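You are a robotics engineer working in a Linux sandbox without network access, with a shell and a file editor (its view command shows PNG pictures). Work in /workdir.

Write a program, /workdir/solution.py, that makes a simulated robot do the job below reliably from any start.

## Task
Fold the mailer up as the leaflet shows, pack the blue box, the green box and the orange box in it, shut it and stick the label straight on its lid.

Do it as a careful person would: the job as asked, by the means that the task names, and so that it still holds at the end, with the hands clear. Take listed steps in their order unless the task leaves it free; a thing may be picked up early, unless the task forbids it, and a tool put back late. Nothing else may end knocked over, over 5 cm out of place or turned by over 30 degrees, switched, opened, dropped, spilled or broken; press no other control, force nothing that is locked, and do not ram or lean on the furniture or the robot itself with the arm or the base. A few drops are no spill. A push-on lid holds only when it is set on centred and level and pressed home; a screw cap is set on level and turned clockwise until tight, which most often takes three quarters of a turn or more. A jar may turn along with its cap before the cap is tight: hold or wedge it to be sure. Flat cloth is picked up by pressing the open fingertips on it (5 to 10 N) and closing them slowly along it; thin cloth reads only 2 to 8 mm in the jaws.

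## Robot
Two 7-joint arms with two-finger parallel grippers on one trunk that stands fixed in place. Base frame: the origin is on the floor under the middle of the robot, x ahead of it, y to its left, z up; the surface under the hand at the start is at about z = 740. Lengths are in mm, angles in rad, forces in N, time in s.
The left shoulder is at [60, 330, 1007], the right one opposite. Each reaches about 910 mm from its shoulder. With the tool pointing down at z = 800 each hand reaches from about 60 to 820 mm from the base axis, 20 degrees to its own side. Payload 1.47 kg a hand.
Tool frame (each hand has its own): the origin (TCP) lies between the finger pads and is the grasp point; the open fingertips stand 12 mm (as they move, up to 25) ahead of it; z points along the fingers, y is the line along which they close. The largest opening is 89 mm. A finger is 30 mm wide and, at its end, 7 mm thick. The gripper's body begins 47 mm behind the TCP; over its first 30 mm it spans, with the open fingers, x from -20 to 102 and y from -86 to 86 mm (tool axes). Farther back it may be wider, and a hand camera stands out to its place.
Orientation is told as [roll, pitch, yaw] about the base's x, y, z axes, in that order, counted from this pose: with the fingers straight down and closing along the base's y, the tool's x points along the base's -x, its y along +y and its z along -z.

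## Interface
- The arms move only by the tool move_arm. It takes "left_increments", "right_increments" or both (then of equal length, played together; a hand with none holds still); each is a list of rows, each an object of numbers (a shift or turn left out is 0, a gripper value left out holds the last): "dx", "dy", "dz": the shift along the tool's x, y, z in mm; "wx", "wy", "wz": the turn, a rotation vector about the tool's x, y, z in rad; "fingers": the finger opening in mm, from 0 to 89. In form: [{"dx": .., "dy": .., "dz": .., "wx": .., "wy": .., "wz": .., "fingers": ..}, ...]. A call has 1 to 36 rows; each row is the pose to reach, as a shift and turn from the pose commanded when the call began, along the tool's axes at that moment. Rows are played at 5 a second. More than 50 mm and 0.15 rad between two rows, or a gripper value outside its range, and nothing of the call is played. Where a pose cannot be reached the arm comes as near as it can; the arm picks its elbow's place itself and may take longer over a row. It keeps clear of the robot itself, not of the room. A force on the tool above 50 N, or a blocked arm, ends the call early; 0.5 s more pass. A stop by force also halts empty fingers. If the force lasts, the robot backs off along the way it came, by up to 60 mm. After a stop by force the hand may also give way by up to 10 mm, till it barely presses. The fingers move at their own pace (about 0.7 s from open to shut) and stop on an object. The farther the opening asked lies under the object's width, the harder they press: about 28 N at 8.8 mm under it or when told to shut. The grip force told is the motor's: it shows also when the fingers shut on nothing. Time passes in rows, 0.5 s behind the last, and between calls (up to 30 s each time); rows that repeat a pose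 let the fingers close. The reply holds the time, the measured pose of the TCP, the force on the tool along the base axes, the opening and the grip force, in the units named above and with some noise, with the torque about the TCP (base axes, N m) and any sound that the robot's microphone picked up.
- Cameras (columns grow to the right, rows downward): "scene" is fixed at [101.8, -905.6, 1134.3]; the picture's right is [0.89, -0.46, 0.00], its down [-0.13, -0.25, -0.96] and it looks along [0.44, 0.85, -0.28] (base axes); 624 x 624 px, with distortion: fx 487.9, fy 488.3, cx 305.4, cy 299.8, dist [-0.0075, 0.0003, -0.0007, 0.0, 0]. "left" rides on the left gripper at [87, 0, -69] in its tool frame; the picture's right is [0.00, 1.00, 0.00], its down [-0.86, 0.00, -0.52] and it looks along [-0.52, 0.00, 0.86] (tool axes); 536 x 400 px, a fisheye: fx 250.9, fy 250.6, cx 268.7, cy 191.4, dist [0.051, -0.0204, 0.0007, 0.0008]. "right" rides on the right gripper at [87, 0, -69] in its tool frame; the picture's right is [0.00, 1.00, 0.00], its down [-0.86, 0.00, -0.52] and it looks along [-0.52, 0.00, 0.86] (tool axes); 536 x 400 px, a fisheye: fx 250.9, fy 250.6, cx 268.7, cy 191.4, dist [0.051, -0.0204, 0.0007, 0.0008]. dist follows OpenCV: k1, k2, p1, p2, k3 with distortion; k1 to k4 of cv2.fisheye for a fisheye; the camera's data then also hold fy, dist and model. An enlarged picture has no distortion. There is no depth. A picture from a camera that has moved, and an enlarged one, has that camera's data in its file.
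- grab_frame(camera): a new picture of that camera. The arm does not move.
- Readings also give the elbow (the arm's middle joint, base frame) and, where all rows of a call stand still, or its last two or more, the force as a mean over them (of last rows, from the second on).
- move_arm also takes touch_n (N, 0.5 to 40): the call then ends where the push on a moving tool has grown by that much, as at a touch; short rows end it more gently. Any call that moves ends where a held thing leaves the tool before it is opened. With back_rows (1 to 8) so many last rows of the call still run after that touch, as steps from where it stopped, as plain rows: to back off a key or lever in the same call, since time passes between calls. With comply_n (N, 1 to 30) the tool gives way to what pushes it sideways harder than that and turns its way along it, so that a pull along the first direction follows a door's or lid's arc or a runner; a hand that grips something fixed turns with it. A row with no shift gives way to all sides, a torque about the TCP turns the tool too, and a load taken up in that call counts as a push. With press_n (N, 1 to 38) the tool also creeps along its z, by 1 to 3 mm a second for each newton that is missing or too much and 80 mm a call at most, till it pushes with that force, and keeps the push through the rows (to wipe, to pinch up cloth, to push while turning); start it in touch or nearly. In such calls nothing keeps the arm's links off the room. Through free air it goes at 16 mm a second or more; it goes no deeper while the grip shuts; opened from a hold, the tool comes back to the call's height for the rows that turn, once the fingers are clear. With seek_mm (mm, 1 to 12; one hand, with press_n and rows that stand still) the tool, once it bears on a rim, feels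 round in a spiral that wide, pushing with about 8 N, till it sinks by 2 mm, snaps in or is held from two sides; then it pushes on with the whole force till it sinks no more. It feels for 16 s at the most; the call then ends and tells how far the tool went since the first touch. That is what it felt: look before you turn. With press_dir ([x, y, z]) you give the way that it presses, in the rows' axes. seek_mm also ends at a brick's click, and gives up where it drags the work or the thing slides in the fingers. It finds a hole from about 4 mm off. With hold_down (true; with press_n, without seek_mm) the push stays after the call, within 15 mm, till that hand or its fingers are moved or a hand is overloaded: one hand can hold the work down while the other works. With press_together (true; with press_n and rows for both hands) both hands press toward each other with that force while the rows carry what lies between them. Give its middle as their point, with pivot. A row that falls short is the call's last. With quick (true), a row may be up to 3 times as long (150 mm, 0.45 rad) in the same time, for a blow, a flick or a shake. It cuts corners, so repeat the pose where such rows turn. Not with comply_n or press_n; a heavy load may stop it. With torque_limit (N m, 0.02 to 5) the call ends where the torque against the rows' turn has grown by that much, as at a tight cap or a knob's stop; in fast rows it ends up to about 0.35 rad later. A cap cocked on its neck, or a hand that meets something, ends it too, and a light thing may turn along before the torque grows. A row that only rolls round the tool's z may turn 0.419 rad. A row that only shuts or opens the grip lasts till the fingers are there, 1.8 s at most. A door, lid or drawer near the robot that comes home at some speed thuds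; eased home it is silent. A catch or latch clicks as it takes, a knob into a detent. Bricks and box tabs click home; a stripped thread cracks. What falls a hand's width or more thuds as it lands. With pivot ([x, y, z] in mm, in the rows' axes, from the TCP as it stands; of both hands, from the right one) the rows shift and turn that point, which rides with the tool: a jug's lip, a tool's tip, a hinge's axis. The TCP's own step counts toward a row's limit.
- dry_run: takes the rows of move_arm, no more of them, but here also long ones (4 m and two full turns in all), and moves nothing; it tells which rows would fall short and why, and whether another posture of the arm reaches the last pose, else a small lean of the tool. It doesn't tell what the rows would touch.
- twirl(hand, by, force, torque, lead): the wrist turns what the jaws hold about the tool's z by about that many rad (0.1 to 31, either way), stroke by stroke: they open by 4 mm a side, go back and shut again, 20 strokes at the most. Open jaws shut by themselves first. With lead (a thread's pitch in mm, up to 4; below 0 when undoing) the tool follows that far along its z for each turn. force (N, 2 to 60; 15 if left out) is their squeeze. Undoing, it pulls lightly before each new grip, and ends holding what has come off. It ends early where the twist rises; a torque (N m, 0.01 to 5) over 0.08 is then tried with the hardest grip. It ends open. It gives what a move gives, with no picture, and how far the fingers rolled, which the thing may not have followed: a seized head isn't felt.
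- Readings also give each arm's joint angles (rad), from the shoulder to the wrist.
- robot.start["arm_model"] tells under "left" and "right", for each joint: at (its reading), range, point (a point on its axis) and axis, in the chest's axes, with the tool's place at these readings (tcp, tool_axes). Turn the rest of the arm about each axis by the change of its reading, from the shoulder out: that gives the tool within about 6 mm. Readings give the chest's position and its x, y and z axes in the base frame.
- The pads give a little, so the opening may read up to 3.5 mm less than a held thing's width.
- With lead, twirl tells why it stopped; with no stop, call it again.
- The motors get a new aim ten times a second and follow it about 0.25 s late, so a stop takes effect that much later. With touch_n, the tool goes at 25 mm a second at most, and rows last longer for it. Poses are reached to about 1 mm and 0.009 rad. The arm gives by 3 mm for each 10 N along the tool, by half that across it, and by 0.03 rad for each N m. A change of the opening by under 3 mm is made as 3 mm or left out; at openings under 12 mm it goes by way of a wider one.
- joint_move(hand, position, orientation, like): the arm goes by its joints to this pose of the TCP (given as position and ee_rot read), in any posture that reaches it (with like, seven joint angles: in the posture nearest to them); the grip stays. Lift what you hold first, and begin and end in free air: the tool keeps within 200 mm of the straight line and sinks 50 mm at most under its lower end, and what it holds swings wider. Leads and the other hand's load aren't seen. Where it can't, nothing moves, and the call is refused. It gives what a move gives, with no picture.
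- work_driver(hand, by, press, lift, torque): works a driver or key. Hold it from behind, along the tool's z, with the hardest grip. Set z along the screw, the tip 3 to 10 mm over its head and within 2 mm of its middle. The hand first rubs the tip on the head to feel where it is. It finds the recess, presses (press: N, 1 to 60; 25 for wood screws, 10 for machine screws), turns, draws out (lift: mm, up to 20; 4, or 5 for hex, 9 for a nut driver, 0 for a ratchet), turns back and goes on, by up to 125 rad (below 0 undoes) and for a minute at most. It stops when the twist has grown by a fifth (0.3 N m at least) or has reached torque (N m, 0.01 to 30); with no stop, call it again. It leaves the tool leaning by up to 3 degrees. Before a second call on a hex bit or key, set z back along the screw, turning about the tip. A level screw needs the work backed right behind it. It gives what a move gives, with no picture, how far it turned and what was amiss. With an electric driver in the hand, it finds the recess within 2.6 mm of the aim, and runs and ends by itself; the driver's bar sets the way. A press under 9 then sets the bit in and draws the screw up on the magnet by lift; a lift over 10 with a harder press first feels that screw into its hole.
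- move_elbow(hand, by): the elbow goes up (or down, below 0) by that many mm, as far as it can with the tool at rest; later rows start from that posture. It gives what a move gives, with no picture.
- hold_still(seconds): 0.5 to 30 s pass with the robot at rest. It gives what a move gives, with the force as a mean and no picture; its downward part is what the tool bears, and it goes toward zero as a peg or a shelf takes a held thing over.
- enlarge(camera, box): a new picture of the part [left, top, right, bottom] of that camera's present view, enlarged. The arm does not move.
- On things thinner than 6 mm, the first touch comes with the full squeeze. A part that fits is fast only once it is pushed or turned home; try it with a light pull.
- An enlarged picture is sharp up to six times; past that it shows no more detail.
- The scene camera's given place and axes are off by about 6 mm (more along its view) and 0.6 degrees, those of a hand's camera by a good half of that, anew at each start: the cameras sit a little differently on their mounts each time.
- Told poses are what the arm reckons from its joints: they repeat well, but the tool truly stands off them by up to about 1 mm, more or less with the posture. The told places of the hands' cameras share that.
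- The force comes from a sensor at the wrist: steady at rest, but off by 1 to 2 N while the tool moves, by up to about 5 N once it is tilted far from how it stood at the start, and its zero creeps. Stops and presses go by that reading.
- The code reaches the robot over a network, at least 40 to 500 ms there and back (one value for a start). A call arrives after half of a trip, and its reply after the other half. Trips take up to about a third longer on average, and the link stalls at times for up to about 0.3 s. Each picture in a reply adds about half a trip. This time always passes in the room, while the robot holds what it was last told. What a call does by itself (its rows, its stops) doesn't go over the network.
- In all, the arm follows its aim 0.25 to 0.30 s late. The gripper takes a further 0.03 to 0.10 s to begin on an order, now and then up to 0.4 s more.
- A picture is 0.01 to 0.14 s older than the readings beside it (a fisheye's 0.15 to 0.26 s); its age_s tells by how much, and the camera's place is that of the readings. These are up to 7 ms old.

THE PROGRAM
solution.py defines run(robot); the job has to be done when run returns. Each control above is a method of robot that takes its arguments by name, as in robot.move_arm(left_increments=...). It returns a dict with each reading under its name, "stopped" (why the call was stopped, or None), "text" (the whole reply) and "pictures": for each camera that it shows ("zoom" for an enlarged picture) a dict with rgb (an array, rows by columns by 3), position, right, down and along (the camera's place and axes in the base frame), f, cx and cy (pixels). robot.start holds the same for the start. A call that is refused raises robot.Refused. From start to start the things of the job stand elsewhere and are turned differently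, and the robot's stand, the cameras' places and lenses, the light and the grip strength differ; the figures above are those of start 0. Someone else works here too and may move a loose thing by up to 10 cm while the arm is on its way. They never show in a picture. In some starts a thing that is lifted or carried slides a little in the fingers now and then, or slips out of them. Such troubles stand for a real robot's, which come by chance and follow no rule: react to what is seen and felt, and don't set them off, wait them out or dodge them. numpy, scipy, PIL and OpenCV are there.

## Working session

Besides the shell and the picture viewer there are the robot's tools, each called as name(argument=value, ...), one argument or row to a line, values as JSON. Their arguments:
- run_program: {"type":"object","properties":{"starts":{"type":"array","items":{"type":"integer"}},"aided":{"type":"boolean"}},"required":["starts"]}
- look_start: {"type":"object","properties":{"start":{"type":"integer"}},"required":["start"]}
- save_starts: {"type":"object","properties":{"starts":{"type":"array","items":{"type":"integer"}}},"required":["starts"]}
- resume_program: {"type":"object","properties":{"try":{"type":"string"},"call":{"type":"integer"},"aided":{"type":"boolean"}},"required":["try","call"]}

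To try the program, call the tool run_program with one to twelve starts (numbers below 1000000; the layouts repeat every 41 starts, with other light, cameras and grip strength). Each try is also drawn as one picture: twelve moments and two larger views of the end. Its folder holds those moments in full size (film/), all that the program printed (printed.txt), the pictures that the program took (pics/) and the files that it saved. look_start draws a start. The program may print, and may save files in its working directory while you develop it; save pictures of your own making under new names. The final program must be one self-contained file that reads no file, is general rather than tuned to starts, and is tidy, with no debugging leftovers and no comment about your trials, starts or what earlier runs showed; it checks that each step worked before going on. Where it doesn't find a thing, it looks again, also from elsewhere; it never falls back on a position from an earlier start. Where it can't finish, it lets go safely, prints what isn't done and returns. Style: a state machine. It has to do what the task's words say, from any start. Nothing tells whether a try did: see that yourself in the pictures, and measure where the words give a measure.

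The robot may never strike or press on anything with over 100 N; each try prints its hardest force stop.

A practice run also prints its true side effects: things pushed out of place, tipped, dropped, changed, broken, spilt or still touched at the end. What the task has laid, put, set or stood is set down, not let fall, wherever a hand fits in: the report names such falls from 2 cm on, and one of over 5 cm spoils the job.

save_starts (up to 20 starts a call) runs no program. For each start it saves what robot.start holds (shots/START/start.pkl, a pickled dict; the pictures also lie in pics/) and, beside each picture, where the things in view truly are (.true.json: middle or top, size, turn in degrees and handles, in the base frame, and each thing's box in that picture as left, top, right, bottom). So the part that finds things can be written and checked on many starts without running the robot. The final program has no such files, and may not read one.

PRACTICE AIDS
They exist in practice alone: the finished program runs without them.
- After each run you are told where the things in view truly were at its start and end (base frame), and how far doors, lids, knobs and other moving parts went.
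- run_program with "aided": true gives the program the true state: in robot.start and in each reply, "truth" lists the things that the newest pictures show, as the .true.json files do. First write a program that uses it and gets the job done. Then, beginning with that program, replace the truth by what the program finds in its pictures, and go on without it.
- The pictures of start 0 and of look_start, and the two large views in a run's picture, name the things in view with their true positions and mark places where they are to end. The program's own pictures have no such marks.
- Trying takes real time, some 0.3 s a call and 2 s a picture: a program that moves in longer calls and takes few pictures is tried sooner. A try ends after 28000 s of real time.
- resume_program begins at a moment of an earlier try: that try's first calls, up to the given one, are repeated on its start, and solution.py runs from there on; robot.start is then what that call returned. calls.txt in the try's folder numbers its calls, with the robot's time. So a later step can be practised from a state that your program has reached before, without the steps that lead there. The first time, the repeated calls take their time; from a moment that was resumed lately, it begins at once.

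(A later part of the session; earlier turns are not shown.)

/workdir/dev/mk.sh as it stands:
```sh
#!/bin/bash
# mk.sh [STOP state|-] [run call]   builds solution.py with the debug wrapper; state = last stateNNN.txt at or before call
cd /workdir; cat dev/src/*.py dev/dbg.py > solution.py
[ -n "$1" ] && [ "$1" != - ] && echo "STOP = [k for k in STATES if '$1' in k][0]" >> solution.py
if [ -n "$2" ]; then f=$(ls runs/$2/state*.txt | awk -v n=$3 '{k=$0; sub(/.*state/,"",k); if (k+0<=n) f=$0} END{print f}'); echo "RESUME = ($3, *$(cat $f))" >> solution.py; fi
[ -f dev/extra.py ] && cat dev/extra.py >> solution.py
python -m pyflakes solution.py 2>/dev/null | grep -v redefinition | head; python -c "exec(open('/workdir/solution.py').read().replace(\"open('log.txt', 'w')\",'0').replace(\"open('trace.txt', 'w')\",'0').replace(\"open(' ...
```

```bash
cd /workdir && sed -n 1,380p dev/src/d_job.py
```

```text
# ---------------------------------------------------------------- the job

SLOTS = {'blue': (0, 47), 'green': (-12, -48), 'orange': (0, 0)}
SPRINGY = ('lid', 'tuck', 'left wing', 'right wing')


class Job:
    """What is known about the things on the table, and the steps that work on them."""

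    def __init__(self, robot):
        self.robot, self.hands = robot, Hands(robot)
        self.mounts = {hand: np.zeros(6) for hand in OTHER}
        self.mailer = self.label = self.room = self.goal = None
        self.angles, self.boxes, self.clicks_before = {}, {}, {}
        self.carrier = self.fallen = self.label_hold = None

    # ------------------------------------------------------------ looking

    def view(self, hand):
        self.hands.go(hand, *[self.hands.at(hand)] * 2)
        picture = self.robot.grab_frame(camera=hand)['pictures'][hand]
        return View(picture, hand, self.hands.gap(hand), self.mounts[hand])

    def look(self, hand, target, bearing, elevation=60, distance=400):
        """A picture of a place on the table, from a bearing that counts from the robot toward the hand's side."""
        pose = overhead(hand, looking(target, 180 + SIDE[hand] * bearing, elevation, distance), 0)
        self.hands.fly(hand, self.hands.frame.into(pose))
        return self.view(hand)

    def measure(self, views, free=(), search=True, anyhow=False):
        """Update the mailer's place and the `free` angles; tells whether the pictures show it well enough."""
        starts = [self.mailer]
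        if search:
            score, rough = spot_mailer(views, self.angles, self.mailer, anyhow)
            if score < 0.45:
                return False
            starts = [rough] if rough.near(self.mailer, 8, 4) else [rough, self.mailer]
        loose = sorted({*free, *(name for name in SPRINGY if name in self.angles)})
        frame, angles, support = max((fit_mailer(views, start, self.angles, loose) for start in starts), key=lambda fit: fit[2])
        if support < 35:
            return False
        self.mailer = self.hands.frame = frame
        self.angles.update({name: angles[name] for name in free})
        return True

    def middle(self):
        return np.minimum(self.mailer.points((0, 20, 30)), (540, 400, 30))

    def locate(self, hand, free=(), alone=True):
        """Find the mailer where it now is; the hands' poses count in its frame from here on."""
        if alone:
            self.retire(OTHER[hand])
        views = []
        for bearing in (70, 30, 110):
            views.append(self.look(hand, self.middle(), bearing))
            if self.measure(views, free):
                return
        if not self.measure(views, free, anyhow=True):
            raise Trouble('the mailer does not show')

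    def verify(self, hand, changes, *setbacks):
        """Take on new hinge angles if the mailer's silhouette shows them; else the old ones or those of a setback."""
        new = {**self.angles, **changes}
        rivals = [self.angles] + [{**new, **setback} for setback in setbacks]

        def signs(eye):
            return [telltale(self.mailer.local(eye), new, rival) for rival in rivals]

        def worth(look):
            return min(abs(sign).sum() for sign in signs(outlook(self.middle(), 180 + SIDE[hand] * look[0], look[1], 400)))

        self.retire(OTHER[hand])
        self.angles, evidence = new, np.zeros(len(rivals))
        for look in sorted(itertools.product((30, 70, 110), (60, 42)), key=worth, reverse=True)[:3]:
            view = self.look(hand, self.middle(), *look)
            self.measure([view], search=False)
            scores, sizes = np.transpose([(agreement(view, self.mailer, sign), abs(sign).sum()) for sign in signs(view.place)])
            if scores.min() > 0.3:
                return
            evidence += scores * sizes
        self.angles = rivals[evidence.argmin()]
        raise Trouble('the fold has not taken')

    def confirm(self, hand):
        """A last look from where the hand is, in case the mailer was moved."""
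        before = self.mailer
        if self.measure([self.view(hand)]) and not before.near(self.mailer, 8, 4):
            raise Trouble('the mailer has moved')

    def find_box(self, name, views, area=Map(200, 850, -500, 650, 2), tolerance=2.6):
        error, *found = min((spot_box(view, name, area) for view in views), key=lambda spot: spot[0])
        if error < tolerance:
            self.boxes[name] = found
        return error < tolerance

    def refind_box(self, name, view):
        """Update a box, which may lean on something, and its neighbours from a picture of its last place."""
        x, y, _ = self.boxes[name][0]
        area = Map(x - 170, x + 170, y - 170, y + 170, 1.5)
        for other in self.boxes.keys() - {name}:
            self.find_box(other, [view], area)
        return self.find_box(name, [view], area, 4.2)

    def seek_box(self, name):
        """Look for a box round its last place, then all over the table."""
        last = [self.boxes[name][0].origin] if name in self.boxes else []
        for target in (*last, *[vec(x, y, 0) for y in (300, 60, -200) for x in (560, 380)]):
            hand = 'left' if target[1] > -60 else 'right'
            self.retire(OTHER[hand])
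            view = self.look(hand, np.minimum(target, (640, 460, 0)), 0, 75, 380)
            if self.find_box(name, [view]) or (last and self.refind_box(name, view)):
                return
        raise Trouble(f'the {name} box does not show')

    def find_label(self, views, area=Map(200, 850, -600, 300, 2)):
        for view in views:
            label = spot_label(view, area)
            if label:
                self.label = label
                return True
        return False

    def seek_label(self):
        """Look for the label round its last place, then all over the table."""
        last = [self.label.origin] if self.label else []
        for target in (*last, *[vec(x, y, 0) for y in (-400, -200, 0) for x in (530, 360)]):
            for bearing, elevation in ((0, 80), (-60, 65)):
                if self.find_label([self.look('right', target + LABEL_Z * Z, bearing, elevation, 320)]):
                    return
        raise Trouble('the label does not show')

    # ------------------------------------------------------------ small moves

    def retire(self, hand):
        if np.linalg.norm(self.hands.aim[hand].p - REST[hand].p) > 10:
            self.hands.fly(hand, self.hands.frame.into(REST[hand]))

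    def easiest(self, options):
        """Of options (hand, path, ...), the one that its arm follows best, or None if all are out of reach."""
        cost, best = min(((self.hands.effort(*option[:2])[0], i) for i, option in enumerate(options)))
        return options[best] if cost < 8 else None

    def pinch(self, hand, least, most, what):
        if not least < self.hands.grip(hand, 0) < most:
            raise Trouble(f'the fingers have missed the {what}')

    def take(self, hand, pose, opening, thickness, what, *later):
        """Come in along the fingers and grip card."""
        self.hands.fly(hand, pose.jaws(opening).back(80), pose, *later)
        self.hands.go(hand, pose.jaws(opening))
        self.pinch(hand, thickness - 2, thickness + 3, what)

    def release(self, hand, opening, distance=70):
        self.hands.grip(hand, opening)
        self.hands.go(hand, self.hands.at(hand).back(distance))

    def let_go(self, for_good=False):
        """Set down what is carried, open the fingers and lift both hands clear. The label is kept for another try."""
        hands = self.hands
        if for_good and self.label_hold:
            self.carrier, self.label_hold = 'right', None
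        for hand in OTHER:
            with suppress(Trouble):
                if hand == self.carrier:
                    hands.go(hand, hands.at(hand).up(8 - hands.at(hand).p[2]), step=5, touch_n=4)
            with suppress(Trouble):
                if hands.at(hand).p[2] < 250 and not (self.label_hold and hand == 'right'):
                    self.release(hand, min(hands.gap(hand) + 20, 89), 40)
            with suppress(Trouble):
                hands.rise(hand)
        self.carrier = None

    # ------------------------------------------------------------ making room

    def survey(self):
        """Find all things, correct the cameras' mounts on the blank's outline and map the free table."""
        for mount in self.mounts.values():
            mount[:] = 0
        views = [self.view(hand) for hand in OTHER]
        for side, hand in HAND.items():
            self.retire(OTHER[hand])
            views.append(self.look(hand, vec(380, -200 * side, 0), 0, 88, 440))
            centre = np.minimum(spot_mailer(views, {})[1].points(PIVOT), (500, 300, 0))
            views += [self.look(hand, centre, bearing, 70, 430) for bearing in (-60, 90)]
        score, rough = spot_mailer(views, {})
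        self.mailer = fit_mailer(views, rough, {}, calibrate=True)[0]
        singles = [fit_mailer([view], self.mailer, {}) for view in views[2:]]
        if score < 0.6 or sum(support > 60 and self.mailer.near(frame, 3, 3) for frame, _, support in singles) < 5:
            raise Trouble('the pictures do not agree on the blank')
        for name in BOXES:
            if not self.find_box(name, views):
                self.seek_box(name)
        if not self.find_label(views[1:5]):
            self.retire('left')
            self.seek_label()
        loose = [self.mailer.points(shape) for shape in BLANK] + [box_footprint(*box) for box in self.boxes.values()]
        self.room = distances(obstacles(views, loose, self.label))
        self.goal = work_place(self.room)

    def clear(self):
        """Put aside the boxes that lie where the blank has to go."""
        used = swept(route(self.mailer, self.goal, self.room))
        blocking = [name for name, box in self.boxes.items() if clearance(used, box_outline(*box)).min() < 9]
        if not blocking:
            return None
        name = max(blocking, key=lambda name: self.boxes[name][0].x)
        others = [box for other, box in self.boxes.items() if other != name]
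        place = parking_place(used, self.room, others, len(blocking) - 1)
        self.carry(name, *self.approach(name, lambda grip, extents: way_aside(grip, place.out(box_grip(extents)))))
        return 'again'

    def ways(self, name, way):
        """A box's way from each of its grips. With another box close beside it, it is only drawn away, by its ends."""
        frame, extents = self.boxes[name]
        grips = box_grips(frame, extents)
        for other, box in self.boxes.items():
            if other != name and in_the_way(box_outline(*box) + 12 * Z, opened(grips[0])):
                away = -35 * np.sign(frame.local(box[0].origin)[1]) * frame.R[:, 1]
                ends = box_grips(frame._replace(yaw=frame.yaw + 90), extents[[1, 0, 2]])
                return [way_aside(grip, grip.shift(*away)) for grip in ends]
        return [way(grip, extents) for grip in grips]

    def best_way(self, name, way, mailer):
        """The hand and the path for a box that keep clear of the mailer at some place; None if there are none."""
        self.hands.frame = TABLE
        paths = [path for path in self.ways(name, way) if stays_clear(path, mailer, self.angles)]
        return self.easiest(list(itertools.product(OTHER, paths))) if paths else None

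    def approach(self, name, way):
        """Bring the better hand just over a box, looking at it twice on the way down. Gives the hand and its path."""
        def corrected(path):
            if not self.refind_box(name, self.view(hand)):
                self.seek_box(name)
                return None
            return next((other for other in self.ways(name, way) if between(other[0], path[0], 25, 0.4) == 1), None)

        hands = self.hands
        for attempt in range(5):
            best = self.best_way(name, way, self.mailer)
            if attempt and not best:
                raise Trouble(f'the {name} box lies close to the mailer')
            best = best or self.easiest(list(itertools.product(OTHER, self.ways(name, way))))
            if not best:
                raise Trouble(f'the {name} box is out of reach')
            hand, path = best
            self.retire(OTHER[hand])
            hands.fly(hand, hands.over(hand, path[0], 135).jaws(89), *path)
            path = corrected(path)
            if path:
                hands.go(hand, path[0].up(40).jaws(89))
                path = corrected(path)
            if path:
                return hand, path
        raise Trouble(f'the {name} box does not stay in view')

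    def carry(self, name, hand, path, play=16):
        """Take a box from just above, carry it along a path and set it down by touch."""
        def move(*poses, **options):
            touched = hands.go(hand, *poses, **options)
            if hands.reply[hand + '_finger_force'] < 4:
                self.carrier, self.fallen = None, name
                raise Trouble(f'the {name} box has slipped from the fingers')
            return touched

        hands, (grip, *air, entry, down) = self.hands, path
        width, frame = grip.gap + SQUEEZE, self.boxes[name][0]
        hands.go(hand, *[opened(grip, play).above(hands.at(hand).p[2])] * 2)
        if hands.go(hand, opened(grip, play), step=5, touch_n=6):
            hands.go(hand, hands.at(hand).up(1))
        if not width - 3.7 < hands.grip(hand, grip.gap) < width + 3:
            raise Trouble(f'the fingers have missed the {name} box')
        self.carrier, self.fallen = hand, None
        move(*air, air[-1], step=35, angle=0.12)
        move(entry.up(7), step=5, touch_n=6)
        height = hands.at(hand).p[2] - entry.p[2]
        if height > 45:
            move(*air[::-1], step=25, angle=0.1)
            raise Trouble(f'the {name} box has met the rim')
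        if down is not entry:
            hands.go(hand, entry.up(height + 2), down.up(height), step=10)
        hands.go(hand, down.up(-4), step=3, touch_n=3.5)
        self.carrier = None
        hands.grip(hand, width + 7)
        swing = down.R @ grip.R.T
        self.boxes[name][0] = Frame(*down.back(-reach(width)).p[:2], frame.yaw + np.degrees(np.arctan2(swing[1, 0], swing[0, 0])))
        hands.go(hand, hands.at(hand).back(40), hands.at(hand).back(40).above(130))

    # ------------------------------------------------------------ folding

    def plan_fold(self, name, sides):
        """The easiest way to fold a flat flap: who works and who holds where. None if it is out of reach."""
        fold, ways = FOLDS[name], []
        flap = fold.flap
        for holder, side, (bearing, camera) in itertools.product(OTHER, sides, fold.holds):
            hold = tips(vec(*fold.held_at, 3), leaning(bearing, 25, camera)).on(side)
            cost, posture = self.hands.effort(holder, [hold])
            for lean in fold.leans if cost < 8 else ():
                path = [pose.on(side) for pose in (
                    flap.hooked(0, 3.5, -6), flap.hooked(58, min(lean, 14), 6), flap.entry(lean).up(45), flap.entry(lean),
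                    flap.pushed(fold.bend, lean))]
                total = cost + self.hands.effort(OTHER[holder], path, posture)[0] - lean / 30
                ways.append((total, len(ways), holder, hold, side, lean, path))
        return min(ways)[2:] if ways and min(ways)[0] < 8 else None

    def fold(self, name, panel, way):
        """Hold the blank down, lift a flap's edge with one pad, then bend the flap over with shut fingers."""
        holder, hold, side, lean, path = way
        hands, worker, fold = self.hands, OTHER[holder], FOLDS[name]
        flap = fold.flap

        def go(*poses, **options):
            hands.go(worker, *[pose.on(side) for pose in poses], **options)

        self.retire(worker)
        hands.fly(holder, hold.up(25))
        hands.fly(worker, hands.over(worker, path[0], 190), *path)
        self.confirm(worker)
        level = np.clip(hands.feel(worker, path[0]), -2.5, 2.5) - 0.5
        hands.press(holder, hold, 4 * flap.out * (side, 1, 1) - 27 * Z)

        def hooked(angle, bite):
            return flap.hooked(angle, np.interp(angle, (0, 58), (3.5, min(lean, 14))), bite).up(level)

        go(*[hooked(0, bite) for bite in (-6, -2, 2, 1 + fold.bite / 2, fold.bite, fold.bite)],
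           *[hooked(angle, np.interp(angle, (24, 60), (fold.bite, min(fold.bite - 1, 6))))
             for angle in (*range(3, 25, 3), *range(30, 58, 6), 58)], step=8)
        go(hooked(48, 3), hooked(38, -10), hooked(38, -12).up(22), *[flap.entry(lean).up(45)] * 3, flap.entry(lean))
        go(*[flap.pushed(angle, lean) for angle in np.arange(flap.lowest, fold.bend, 8)],
           *[flap.pushed(fold.bend, lean)] * (2 + 5 * fold.dwell), step=12)
        go(*[flap.pushed(angle, lean) for angle in np.linspace(fold.bend, fold.rest - 8, 6)],
           flap.pushed(fold.rest - 8, lean).shift(*8 * flap.out).up(60))
        hands.go(worker, hands.over(worker, path[0], 190))
        hands.go(holder, hold.up(15), hold.up(100))
        self.verify(worker, {panel: fold.rest})

    def fold_ends(self):
        """Fold up the front wall and the tuck flap, and use the first as a handle to bring the blank to its work place."""
        self.locate('left')
        in_place = self.mailer.near(self.goal, 10, 5)
        if self.angles and not in_place:
            if not self.clear():
                self.haul(min(self.angles))
            return 'again'
        for name in ('front', 'tuck'):
            way = name not in self.angles and self.plan_fold(name, (1, -1))
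            if way:
                self.fold(name, name, way)
                return None if len(self.angles) == 2 and in_place else 'again'
        if len(self.angles) < 2:
            raise Trouble('the blank is out of reach')
        return None

    def grab_flap(self, hand, name, side, *later):
        """Catch a half-raised flap between the fingers and hold it upright."""
        flap = FOLDS[name].flap
        slant = 0.7 * (flap.length - 25) * cos(self.angles[name]) * flap.out
        ways = [flap.handle.shift(*slant * k).up(-4 * k).jaws(gap).on(side) for k, gap in ((1, 66), (1, 50), (0.5, 30), (0, 12))]
        self.hands.fly(hand, self.hands.over(hand, ways[0], 220), ways[0], *later)
        self.confirm(hand)
        self.hands.go(hand, *ways)
        self.pinch(hand, 1, 6, name + ' flap')

    def haul(self, name):
        """Slide the blank along its route by an upright flap, as far as one grip will do."""
        path, handle = route(self.mailer, self.goal, self.room), FOLDS[name].flap.handle.up(1.5)
        for count in (len(path), len(path) * 2 // 3 + 1, len(path) // 3 + 1):
            best = self.easiest([(hand, [self.mailer.into(frame.out(handle.on(side))) for frame in path[:count]], side)
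                                 for hand in OTHER for side in (1, -1)])
            if best:
                break
        else:
            raise Trouble('no hand can slide the blank')
        hand, poses, side = best
        self.retire(OTHER[hand])
        self.grab_flap(hand, name, side, *poses)
        self.hands.go(hand, *poses, step=14, angle=0.06)
        self.mailer = path[count - 1]
        self.release(hand, 60)
```

```bash
cd /workdir && sed -n 381,730p dev/src/d_job.py
```

```text
    def fold_back_ear(self, side):
        self.locate(HAND[side])
        way = self.plan_fold('back ear', (side,))
        if not way:
            raise Trouble('the ear is out of reach')
        self.fold('back ear', HAND[side] + ' back ear', way)

    def hold_front(self, side, angle):
        self.take(HAND[side], front_grip(83).on(side), 40, 3, 'front wall')
        self.hands.go(HAND[side], front_grip(angle).up(-2.5).on(side))

    def fold_front_ear(self, side):
        """One hand holds the front wall, a finger of the other sweeps its ear round."""
        hands, worker = self.hands, HAND[side]
        self.locate(worker)
        self.retire(worker)
        self.hold_front(-side, 86)
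        start, *sweep = [pose.on(side) for pose in (round_front_ear(0, 20), *map(round_front_ear, range(0, 166, 15)))]
        hands.fly(worker, start.up(110), start, *sweep)
        hands.go(worker, start, *sweep, *sweep[-1:] * 10, step=7)
        hands.go(worker, *[round_front_ear(angle, 3).on(side) for angle in range(150, 60, -15)],
                 round_front_ear(70, 5).up(90).on(side))
        hands.go(OTHER[worker], front_grip(83).on(-side))
        self.release(OTHER[worker], 30)
        self.verify(worker, {worker + ' front ear': 90})

    def raise_back(self):
        """Raise the back wall by the tuck flap, then take it over by its left ear. The left hand keeps it upright."""
        hands = self.hands
        self.locate('left')
        self.retire('left')
        self.hold_front(1, 91)
        if self.angles.get('back', 0) < 20:
            arc = [tuck_grip(angle).on(-1) for angle in np.linspace(0, 90, 23)]
            self.grab_flap('left', 'tuck', -1, *arc)
            bent = [arc[-1].about(TUCK_HINGE, turn(X, -angle)) for angle in range(0, 36, 5)]
            hands.go('left', *arc, *bent, *bent[-1:] * 20, *bent[::-1], *arc[:11:-1])
            self.angles.update(back=40, tuck=10)
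            hands.grip('left', 30)
            hands.go('left', hands.at('left').shift(0, -10, 45))
        self.locate('left', ('back', 'lid', 'tuck'), alone=False)
        arc = [back_ear_grip(angle).on(-1) for angle in np.linspace(self.angles['back'], 91, 12)]
        self.take('left', arc[0], 36, 3, 'back ear', arc[-1])
        hands.go('left', *arc, arc[-1].up(-1))
        self.angles.update(front=89, back=90, lid=0)
        hands.go('right', front_grip(86))
        self.release('right', 24, 45)
        self.roll_side(1)

    def roll_side(self, side):
        """Roll a side strip over the ears and press its tab home, while the other hand holds the far side."""
        hands, worker, holder = self.hands, HAND[side], HAND[-side]
        held = hands.at(holder)
        self.clicks_before.setdefault(worker, hands.clicks)

        def go(*poses, **options):
            hands.go(worker, *[pose.on(side) for pose in poses], **options)

        def tilt(*angles):
            return [held.about(vec(-93.2 * side, 0, 0), turn(Y, -side * angle)) for angle in angles]

        hands.fly(worker, *[pose.on(side) for pose in (
            under_strip(255, 28), behind_strip(50), behind_strip(80), on_inner_wall(85), over_side(84, 14))])
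        hands.go(holder, *tilt(3, 6, 9, 11, 11))
        go(under_strip(229, 26), step=8)
        hands.go(holder, *tilt(8, 5, 2, 0), held.up(-2))
        go(*map(behind_strip, range(20, 81, 4)), *map(on_inner_wall, (*range(0, 86, 10), 85)))
        x, _, z = on_inner_wall(85).back(-reach(0)).p
        go(*[over_side(x, z, x + gap) for gap in (10, 20, 30, 40, 50, 60, 60)], *[over_side(x, z, x + 60) for z in (78, 72, 66)],
           *[over_side(*point) for point in ((42, 58), (45, 50), (50, 42), (55, 36), (60, 32), (65, 30), (70, 28))],
           *[over_side(*point, 96) for point in ((75, 28), (80, 29), (84, 30), (85, 31), (85, 31))], side_grip(16, 31.5, 26))
        self.angles.update({worker + ' outer': 90, worker + ' top': 90, worker + ' inner': 90})
        self.seat_tab(worker)

    def seat_tab(self, hand):
        """Press on the double wall with the palm. Squeezing it under that load leads the tab to its slot."""
        hands = self.hands

        def clicked():
            return hands.clicks > self.clicks_before[hand]

        for _ in range(6):
            self.pinch(hand, 7, 24, 'side wall')
            if hands.gap(hand) > 13:
                hands.grip(hand, 26)
                hands.go(hand, hands.at(hand).up(2))
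                continue
            hands.grip(hand, 14)
            hands.go(hand, hands.at(hand).up(22 - hands.at(hand).back(-reach(14)).p[2]), step=2)
            for _ in range(8):
                if hands.force(hand)[2] > (15 if clicked() else 22):
                    break
                hands.go(hand, hands.at(hand).up(-1.5))
            if clicked():
                break
        else:
            raise Trouble(f'the {hand} tab has not clicked home')
        hands.go(hand, hands.place(hand).up(18).jaws(14))
        self.release(OTHER[hand], 30)
        self.release(hand, 26)

    def fold_left_side(self):
        self.locate('left')
        self.retire('left')
        self.take('right', side_grip(16, 44, 26), 28, 9, 'side wall')
        self.hands.go('right', side_grip(16, 42, 26))
        self.roll_side(-1)

    # ------------------------------------------------------------ packing and shutting

    def slide_tray(self, goal=None):
        """Slide the tray by its left wall, at first to where the hands can lean toward the robot."""
        if not goal:
            self.locate('left')
            goal = tray_places(self.room)[0]
        self.hands.frame, grip = self.mailer, side_grip(-8, 50, 21).on(-1)
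        end = self.mailer.into(goal.out(grip.up(1)))
        self.take('left', grip, 30, 9, 'side wall', end)
        self.hands.go('left', grip.up(1), end, step=12, angle=0.05)
        self.mailer = goal
        self.release('left', 26)

    def pack(self):
        """Look into the tray and put in the next box that is missing, with the tray where that can be done."""
        def into(tray):
            return lambda grip, extents: way_in(grip, extents, tray, *SLOTS[name])

        self.locate('left')
        view = self.look('left', self.mailer.points(20 * Z), 10, 80, 380)
        inside = boxes_inside(view, self.mailer)
        if self.fallen in inside:
            self.put_right(self.fallen, view)
            return 'again'
        name = next((name for name in SLOTS if name not in inside), None)
        if name and name == self.fallen:
            self.seek_box(name)
        places = tray_places(self.room)
        goal = next((place for place in places if not name or self.best_way(name, into(place), place)), places[0])
        if not self.mailer.near(goal, 15, 6):
            self.slide_tray(goal)
        elif name:
            self.carry(name, *self.approach(name, into(self.mailer)))
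        else:
            return None
        return 'again'

    def put_right(self, name, view):
        """Take up a box that has fallen into the tray and set it down in its slot, if the hand fits round it."""
        self.fallen, self.hands.frame = None, TABLE
        x, y, _ = self.mailer
        found = self.find_box(name, [view], Map(x - 70, x + 70, y - 110, y + 110, 1.5), 4.2)
        grips = [grip.up(3) for grip in box_grips(*self.boxes[name]) if self.mailer.into(grip).R[1, 0] < -0.8]
        if not found or not grips:
            raise Trouble(f'the {name} box lies askew in the tray')
        *_, entry, down = way_in(grips[0], self.boxes[name][1], self.mailer, *SLOTS[name])
        self.hands.fly('left', opened(grips[0]).up(85), down)
        self.carry(name, 'left', [grips[0], grips[0].up(35), entry.up(38), entry, down], 10)

    def hold_side(self, side):
        self.locate(HAND[-side])
        self.retire(HAND[-side])
        grip = side_grip(-10, 53, 35).on(side)
        self.take(HAND[side], grip, 30, 9, 'side wall')
        self.hands.go(HAND[side], grip.up(-5))

    def fold_tuck(self):
        """Bend the tuck flap in only so far that it still springs against the front wall and holds the lid shut."""
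        self.hold_side(-1)
        start, sweep = behind_tuck(0).shift(0, 14, 0), [behind_tuck(angle) for angle in range(6, 119, 8)]
        self.hands.fly('right', start.up(40), *sweep)
        self.hands.go('right', start, *sweep, *sweep[-1:] * 3, *sweep[:3:-1], behind_tuck(40).up(60))
        self.hands.go('left', self.hands.at('left').up(5))
        self.release('left', 26)
        self.verify('right', {'tuck': 52})

    def fold_wing(self, side):
        hands, worker = self.hands, HAND[side]
        self.hold_side(-side)
        start, sweep = behind_wing(0, 12), [behind_wing(angle).on(side) for angle in range(0, 171, 10)]
        hands.fly(worker, start.shift(90, 0, 60).on(side), *sweep[::4])
        hands.go(worker, start.shift(40, 0, 0).on(side), start.on(side), *sweep, *[behind_wing(170, -6).on(side)] * 12)
        away = behind_wing(80, 10).back(60)
        hands.go(worker, *sweep[:7:-1], away.on(side), away.shift(60, 0, 80).on(side))
        hands.go(OTHER[worker], hands.at(OTHER[worker]).up(5))
        self.release(OTHER[worker], 26)
        self.verify(worker, {worker + ' wing': 93})

    def shut(self):
        """Lead lid and tuck flap down between two pads while the other hand bears on the rim, then press the lid home."""
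        hands = self.hands
        self.locate('left')
        self.retire('left')
        hands.fly('right', on_rim(0).back(70), on_rim(0))
        hands.go('right', on_rim(-20), on_rim(-4))
        hands.go('right', on_rim(8), step=3)
        down = [behind_lid(vec(0, 55, z), 8, gap) for z, gap in (*[(z, 36) for z in range(225, 169, -5)], (165, 38), (160, 39))]
        lead = [astride_lid(angle) for angle in (*range(0, 51, 5), 53, 56, 59, 62)]
        follow = [on_lid(angle) for angle in range(64, 93, 2)]
        hands.fly('left', *[pose.on(-1) for pose in (down[0], lead[0], lead[-1], follow[-1])])
        for stage in (down, lead, follow, [follow[-1].up(-3)] * 25, [follow[-1].up(z) for z in (*range(0, 20, 3), 80)]):
            hands.go('left', *[pose.on(-1) for pose in (*stage, stage[-1])])
        hands.go('right', on_rim(-30), on_rim(-30).back(60))
        self.verify('left', {'lid': 91, 'tuck': 88}, {'lid': 53, 'tuck': 46}, {'lid': 76, 'tuck': 95})

    # ------------------------------------------------------------ the label

    def plan_label(self):
        """The right hand's path, how far it is swung round, its grip, and the pitch at which it clears the lid."""
        hands, ways = self.hands, []
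        for camera, swing in itertools.product((0, 180), (0, 25, -25, 45, -45, 60, 70)):
            grip, pitch = label_grip(camera, swing), np.interp(abs(swing), (25, 45, 70), (25, 30, 45))
            pick, lay = [self.mailer.into(self.label.out(pose)) for pose in label_pick(grip)], label_lay(grip, pitch)
            wrist = np.array([pick[1].back(distance).p for distance in range(0, 260, 20)])
            if (abs(wrist[:, :2]) - (95, 55)).max(1).min() > 65:
                onward = [hands.over('right', pick[-1]), hands.over('right', lay[0]), *lay]
                for path, extra in ((pick + onward, 0), (pick, 2 + hands.effort('right', lay)[0])):
                    cost = hands.effort('right', path)[0] + extra + max(swing, -2 * swing) / 30
                    ways.append((cost, len(ways), path, swing, grip, pitch))
        if not ways or min(ways)[0] > 18:
            raise Trouble('the label is out of reach')
        return min(ways)[2:]

    def held_label(self, grip):
        """The grip as the other hand's camera sees it: the label may have slid between the pads."""
        held = self.hands.read('right')
        R = held.R @ grip.R.T
        origin = held.p - R @ grip.p
        for bearing, elevation in ((110, 75), (80, 65), (140, 65)):
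            view = self.look('left', origin + R @ (LABEL_Z * Z), bearing, elevation, 260)
            seen = spot_label(view.moved(origin, R), Map(-90, 90, -90, 90, 2), yaw=0)
            if seen and seen.near(TABLE, 25, 40):
                return seen.into(grip)
        raise Trouble('the label does not show between the fingers')

    def take_label(self):
        """Take the label by its free end and peel it off its feeder."""
        hands = self.hands
        self.retire('left')
        self.seek_label()
        path, *hold = self.plan_label()
        hands.fly('right', path[0].jaws(20), *path)
        hands.go('right', *[pose.jaws(20) for pose in path[1:3]], step=10)
        hands.go('right', path[2].jaws(14), path[3].jaws(8), path[3])
        self.pinch('right', 0.15, 3, 'label')
        self.label_hold = hold
        hands.go('right', *path[4:7], step=5)

    def stick_label(self):
        """Lay the label's far end on the lid, press that down, let go and wipe the rest on."""
        def dab(x, y, z, lean=0):
            return LABEL_SPOT.out(tips(vec(x, y, LID_Z + z), aim(0, lean, 10)).on(-1 if swing < 0 else 1))

        hands = self.hands
        if not self.label_hold or hands.gap('right') < 0.15:
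            self.label_hold = None
            return 'take the label'
        swing, grip, pitch = self.label_hold
        self.locate('left', alone=False)
        self.retire('left')
        hands.fly('right', *label_lay(grip, pitch))
        _, near, down, off, away = label_lay(self.held_label(grip), pitch)
        hands.go('right', near, near, step=8)
        hands.fly('left', dab(0, 28, 40, -15), dab(0, -34, 0))
        self.label_hold = None
        hands.go('right', down, step=2)
        hands.go('left', dab(0, 28, 10, -15), dab(0, 28, 0, -15), step=3)
        hands.grip('right', 10)
        hands.go('right', off.jaws(10), step=3)
        hands.go('right', away.jaws(10))
        hands.go('left', dab(0, 28, -3), dab(0, -33, -4), dab(0, -33, 8), *[
            dab(x, y, z) for x in (-15, 15) for y, z in ((33, 8), (33, -3), (-33, -4), (-33, 8))], step=5)
        self.retire('left')
        return None

    def inspect(self):
        """A last look at the label on the lid."""
        area = Map(self.mailer.x - 130, self.mailer.x + 130, self.mailer.y - 130, self.mailer.y + 130, 2)
        self.locate('left')
        for bearing in (30, 70, 0):
            seen = spot_label(self.look('left', self.mailer.points(LABEL_SPOT.points(LID_Z * Z)), bearing, 80, 300),
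                              area, LID_Z, self.mailer.yaw)
            if seen:
                break
        self.retire('left')
        wanted = Frame(*self.mailer.points(LABEL_SPOT.origin)[:2], self.mailer.yaw)
        if not seen or not seen.near(wanted, 10, 5):
            print('Not done: the label does not lie straight in its place.')


# ---------------------------------------------------------------- the state machine

STATES = {
    'survey the table': (Job.survey,),
    'make room': (Job.clear,),
    'fold the front wall and the tuck flap': (Job.fold_ends,),
    'fold the right back ear': (Job.fold_back_ear, 1),
    'fold the left back ear': (Job.fold_back_ear, -1),
    'fold the right front ear': (Job.fold_front_ear, 1),
    'fold the left front ear': (Job.fold_front_ear, -1),
    'raise the back wall and lock the right side': (Job.raise_back,),
    'lock the left side': (Job.fold_left_side,),
    'slide the tray out': (Job.slide_tray,),
    'pack the boxes': (Job.pack,),
    'fold in the tuck flap': (Job.fold_tuck,),
    'fold in the right wing': (Job.fold_wing, 1),
    'fold in the left wing': (Job.fold_wing, -1),
    'shut the lid': (Job.shut,),
    'take the label': (Job.take_label,),
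    'stick the label on': (Job.stick_label,),
    'inspect the label': (Job.inspect,),
}


def work(job, state):
    """Run the states from this one on. A step returns None when it is done, 'again', or the state to go back to."""
    order = list(STATES)
    visits, failures = dict.fromkeys(order, 0), dict.fromkeys(order, 0)
    while state:
        step, *arguments = STATES[state]
        visits[state] += 1
        try:
            outcome = step(job, *arguments)
            failures[state] = 0
        except Trouble as trouble:
            print(f'Trying to {state}: {trouble}.')
            job.let_go()
            failures[state] += 1
            outcome = 'again'
        if outcome is None:
            state = dict(zip(order, order[1:])).get(state)
        elif failures[state] > 4 or visits[state] > 24:
            job.let_go(for_good=True)
            print('Not done: ' + ', '.join(order[order.index(state):]) + '.')
            return
        elif outcome != 'again':
            state = outcome


def run(robot):
    work(Job(robot), next(iter(STATES)))
```

```bash
cd /workdir && dev/mk.sh && tail -5 solution.py && cat dev/odd.sh && cat dev/dbg.py | head -150
```

```text
    e = ok and t and r1([*t.local(f.origin)[:2], (f.yaw - t.yaw + 90) % 180 - 90])
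    builtins.print('## box #%d' % s.n, name, ok, e, 'cam z%.0f' % views[0].place[2], t and r0(t), file=_tr, flush=True)
    if not ok or (e and max(map(abs, e)) > 3.5): log('  box #%d' % s.n, name, ok, e, 'cam z%.0f' % views[0].place[2])
    return ok
Job.find_box = find_box
#!/bin/bash
# odd.sh RUN : only the unusual lines of each log
for d in $(ls -d /workdir/runs/$1_* | sort -V); do echo "== ${d##*/}"; grep -E "^  |PRINT|Traceback|Error|END" $d/log.txt | grep -v "'back':" | cut -c1-${2:-170}; done


# ---- debugging wrapper (not part of the final program)
import builtins, time as _time, traceback, pickle
_log = open('log.txt', 'w'); _tr = open('trace.txt', 'w')
def log(*a): builtins.print(*a, file=_log, flush=True); builtins.print('##', *a, file=_tr, flush=True)
def print(*a): log('PRINT', *a); builtins.print(*a)
def r1(v): return np.round(np.array(v, float), 1).tolist()
def r0(v): return np.round(np.array(v, float)).astype(int).tolist()
class Spy:
    def __init__(s, robot, n=0): s.r = robot; s.n = n; s.truth = {}; s.seen = []; s.t = 0; s.job = None; s.peak = 0; s.scene = (robot.start.get('pictures') or {}).get('scene'); s.note(robot.start)
    def note(s, r):
        s.t = r.get('time_s', s.t)
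        if r.get('truth'):
            s.seen = [t['name'] for t in r['truth']]; s.truth.update({t['name']: t for t in r['truth']})
    def __getattr__(s, k):
        f = getattr(s.r, k)
        if k in ('start', 'Refused'): return f
        def call(*a, **o):
            s.n += 1
            try: r = f(*a, **o)
            except s.r.Refused as e: s.n -= 1; log('  REFUSED #%d' % s.n, k, str(e)[:150]); raise
            s.note(r)
            if k in ('move_arm', 'joint_move', 'hold_still'):
                notes = [l for l in r['text'].split('\n') if l and not l.startswith(('left_', 'right_', 'chest', 'time_s', 'stops so far')) and 'allow a turn' not in l]
                F = s.job.hands.frame if s.job else TABLE; w = [fr.name + ':%d' % fr.lineno for fr in traceback.extract_stack() if fr.name in dir(Job)][-1:]
                builtins.print('#%d t%.0f' % (s.n, s.t), k[0], *w, *['%s%s p%s F%s g%.1f/%.0f' % (h[0], '*' if h + '_increments' in o or o.get('hand') == h else '', r1(F.local(np.array(r[h + '_position']) - TABLE_Z * Z)), r0(F.R.T @ r[h + '_contact_force']), r[h + '_finger_gap'], r[h + '_finger_force']) for h in ('left', 'right')], *notes, *([r1(r[o['hand'] + '_joint angles'])] if k == 'joint_move' else []), file=_tr, flush=True)
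                s.peak = max(s.peak, *[np.linalg.norm(r[h + '_contact_force']) for h in OTHER])
                if notes and 'as was asked' not in str(r['stopped']) and 'left the tool' not in str(r['stopped']): log('  NOTE #%d' % s.n, k, *w, str(notes)[:200])
            return r
        return call
    def angles(s):
        sh = lambda n: ''.join(w[0] for w in n.split()[1:]) if n != 'mailer lid' else 'lid'
        return ' '.join('%s=%.0f' % (sh(n), s.truth[n]['now']) for n in sorted(s.seen) if 'now' in s.truth[n] and abs(s.truth[n]['now']) > 2.5)
    def frame(s, n='mailer'):
        m = s.truth.get(n); return Frame(*m['centre'][:2], m['yaw']) if n in s.seen else None
    def zoom(s, p, half=170):
        if s.scene is None: s.scene = s.grab_frame(camera='scene')['pictures']['scene']
        c = s.scene; d = p + TABLE_Z * Z - c['position']; z = d @ c['along']; u = vec(d @ c['right'], d @ c['down']) * c['f'] / z + (c['cx'], c['cy'])
        h = min(300, half * c['f'] / z); u = np.clip(u, h, 623 - h)
        s.enlarge(camera='scene', box=[int(u[0] - h), int(u[1] - h), int(u[0] + h), int(u[1] + h)])
_spot, _fit, _last = spot_mailer, fit_mailer, {}
def spot_mailer(*a, **o): r = _spot(*a, **o); _last['score'] = r[0]; return r
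def fit_mailer(*a, **o): r = _fit(*a, **o); _last['n'] = r[2]; return r
_measure = Job.measure
def measure(job, views, free=(), **o):
    ok = _measure(job, views, free, **o); s = job.robot; t = s.frame()
    builtins.print('## look #%d' % s.n, ok, '%.2f' % _last['score'], _last['n'], 'err', t and r1([*t.local(job.mailer.origin)[:2], wrap(job.mailer.yaw - t.yaw)]), {k: round(job.angles.get(k, 0)) for k in free} or '', s.angles(), file=_tr, flush=True)
    if not ok or free or (t and not t.near(job.mailer, 3.5, 1.8)): log('  look #%d' % s.n, ok, '%.2f' % _last['score'], _last['n'], t and r1([*t.local(job.mailer.origin)[:2], wrap(job.mailer.yaw - t.yaw)]), {k: round(job.angles.get(k, 0)) for k in free} or '', s.angles() if free else '')
    open('state%03d.txt' % s.n, 'w').write(repr((None, dump(job))))
    return ok
Job.measure = measure
STOP = None; ZOOM = True
class Halt(Exception): pass
def _wrap(name, f):
    def g(job, *a):
        s = job.robot; s.peak = 0
        if name == STOP: raise Halt()
        pickle.dump((name, {k: v for k, v in job.__dict__.items() if k not in ('robot', 'hands')}, job.hands.aim, job.hands.frame), open('state%03d.pkl' % s.n, 'wb'), fix_imports=False) if 0 else open('state%03d.txt' % s.n, 'w').write(repr((name, dump(job))))
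        n0 = s.n
        try: return f(job, *a)
        finally:
            if ZOOM and job.mailer and f not in (Job.survey, Job.clear): s.zoom(job.mailer.points((0, 40, 50)), 220)
            log('%s #%d-%d t%.0f F%.0f' % (name[-22:], n0, s.n, s.t, s.peak), s.angles(), r0(s.frame() or job.mailer or 0))
    return g
def dump(job):
    import zlib, base64
    L = lambda f: f and [float(v) for v in f]
    return dict(mounts={h: m.tolist() for h, m in job.mounts.items()}, mailer=L(job.mailer), label=L(job.label), goal=L(job.goal), angles={k: float(v) for k, v in job.angles.items()},
                boxes={k: (L(f), e.tolist()) for k, (f, e) in job.boxes.items()}, hold=job.label_hold and [job.label_hold[0], [job.label_hold[1].p.tolist(), job.label_hold[1].R.tolist()], float(job.label_hold[2])],
                room=None if job.room is None else base64.b64encode(zlib.compress(np.packbits(job.room == 0).tobytes())).decode(), gaps={h: float(job.hands.aim[h].gap) for h in OTHER})
def restore(job, d):
    import zlib, base64
    for h in OTHER: job.mounts[h][:] = d['mounts'][h]; job.hands.aim[h] = job.hands.aim[h].jaws(d['gaps'][h])
    for k in ('mailer', 'label', 'goal'): setattr(job, k, d[k] and Frame(*d[k]))
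    h = d.get('hold'); job.label_hold = h and [h[0], Pose(*map(np.array, h[1]), 0), h[2]]; job.angles = d['angles']; job.boxes = {k: [Frame(*f), np.array(e)] for k, (f, e) in d['boxes'].items()}
    sh = ROOM.grid.shape[:2]
    if d['room']: job.room = distances(np.unpackbits(np.frombuffer(zlib.decompress(base64.b64decode(d['room'])), np.uint8))[:sh[0] * sh[1]].reshape(sh))
RESUME = None; EXPERIMENT = None
def show(job, tag, p=None, half=110):
    s = job.robot; s.zoom(job.mailer.points((0, 0, 50) if p is None else p), half); log(tag, '#%d' % s.n, 'clicks', job.hands.clicks, s.angles(), r1(s.frame() or 0), *[(h[0], r1(job.hands.place(h).back(-reach(job.hands.gap(h))).p), r0(job.hands.force(h)), job.hands.gap(h)) for h in OTHER if job.hands.place(h).p[2] < 280])
def run(robot):
    for k, (f, *a) in list(STATES.items()): STATES[k] = (_wrap(k, f), *a)
    spy = Spy(robot, RESUME[0] if RESUME else 0); job = spy.job = Job(spy); state = next(iter(STATES))
    if RESUME: state = RESUME[1]; restore(job, RESUME[2])
    try:
        if EXPERIMENT: job.hands.frame = job.mailer or TABLE; state = EXPERIMENT(job)
        work(job, state)
    except Halt: pass
    except Exception: log(traceback.format_exc()[-900:])
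    log('END t%.0f #%d' % (spy.t, spy.n), {n.split()[0]: r0([*spy.frame().local(vec(*spy.truth[n]['centre']) - TABLE_Z * Z), wrap(spy.truth[n]['yaw'] - spy.frame().yaw)]) for n in spy.seen if n.endswith(' box') or n == 'label'} if spy.frame() else '')
import json
_view = Job.view; _looks = open('looks.jsonl', 'w')
def view(job, hand):
    v = _view(job, hand); s = job.robot; L = lambda f: f and [float(x) for x in f]
    builtins.print(json.dumps(dict(n=s.n, by=[fr.name for fr in traceback.extract_stack() if fr.name in dir(Job)], hand=hand, gap=job.hands.gap(hand), mount=L(list(v.mount)), place=L(list(v.place)), guess=L(job.mailer), angles={k: float(a) for k, a in job.angles.items()},
        truth={k: [*t['centre'], t.get('now', t.get('yaw'))] for k, t in s.truth.items() if k in s.seen and 'centre' in t})), file=_looks, flush=True)
    return v
Job.view = view
WATCH = None
_go = Hands.go
def _watched(s, hand, *poses, **o):
    fr = traceback.extract_stack()[-2]
    if not WATCH or not (fr.name in WATCH[0] or fr.lineno in WATCH[0]) or len(poses) < WATCH[1]: return _go(s, hand, *poses, **o)
    for i in range(0, len(poses), WATCH[1]):
        r = _go(s, hand, *poses[i:i + WATCH[1]], **o); show(s.robot.job, '%s:%d+%d' % (fr.name, fr.lineno, i), *WATCH[2:])
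    return r
Hands.go = _watched

_agree = agreement
def agreement(view, frame, sign):
    r = _agree(view, frame, sign); builtins.print('## agree %.2f of %d' % (r, abs(sign).sum()), file=_tr, flush=True)
    if r < 0.45: log('  agree %.2f of %d' % (r, abs(sign).sum()))
    return r
_held = Job.held_label
def held_label(job, grip, hand='right'):
    g = _held(job, grip); s = job.robot; t = s.truth.get('label'); held = job.hands.read(hand); R = held.R @ grip.R.T; o = held.p - R @ grip.p
    R2 = grip.R @ g.R.T
    log('  held', hand, 'seen', r1(grip.p - R2 @ g.p)[:2], r1(np.degrees(np.arctan2(R2[1, 0], R2[0, 0]))), 'true', t and r1((vec(*t['centre']) - TABLE_Z * Z - o) @ R), t and r1(wrap(t['yaw'] - np.degrees(np.arctan2(R[1, 0], R[0, 0])))), 'grip', r1(grip.R[:, 2]), r0(grip.R[:, 0]))
    return g
Job.held_label = held_label
_find = Job.find_box
def find_box(job, name, views, *a):
    ok = _find(job, name, views, *a); s = job.robot; t = s.frame(name + ' box'); f = job.boxes.get(name, [None])[0]
    e = ok and t and r1([*t.local(f.origin)[:2], (f.yaw - t.yaw + 90) % 180 - 90])
    builtins.print('## box #%d' % s.n, name, ok, e, 'cam z%.0f' % views[0].place[2], t and r0(t), file=_tr, flush=True)
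    if not ok or (e and max(map(abs, e)) > 3.5): log('  box #%d' % s.n, name, ok, e, 'cam z%.0f' % views[0].place[2])
    return ok
Job.find_box = find_box
```

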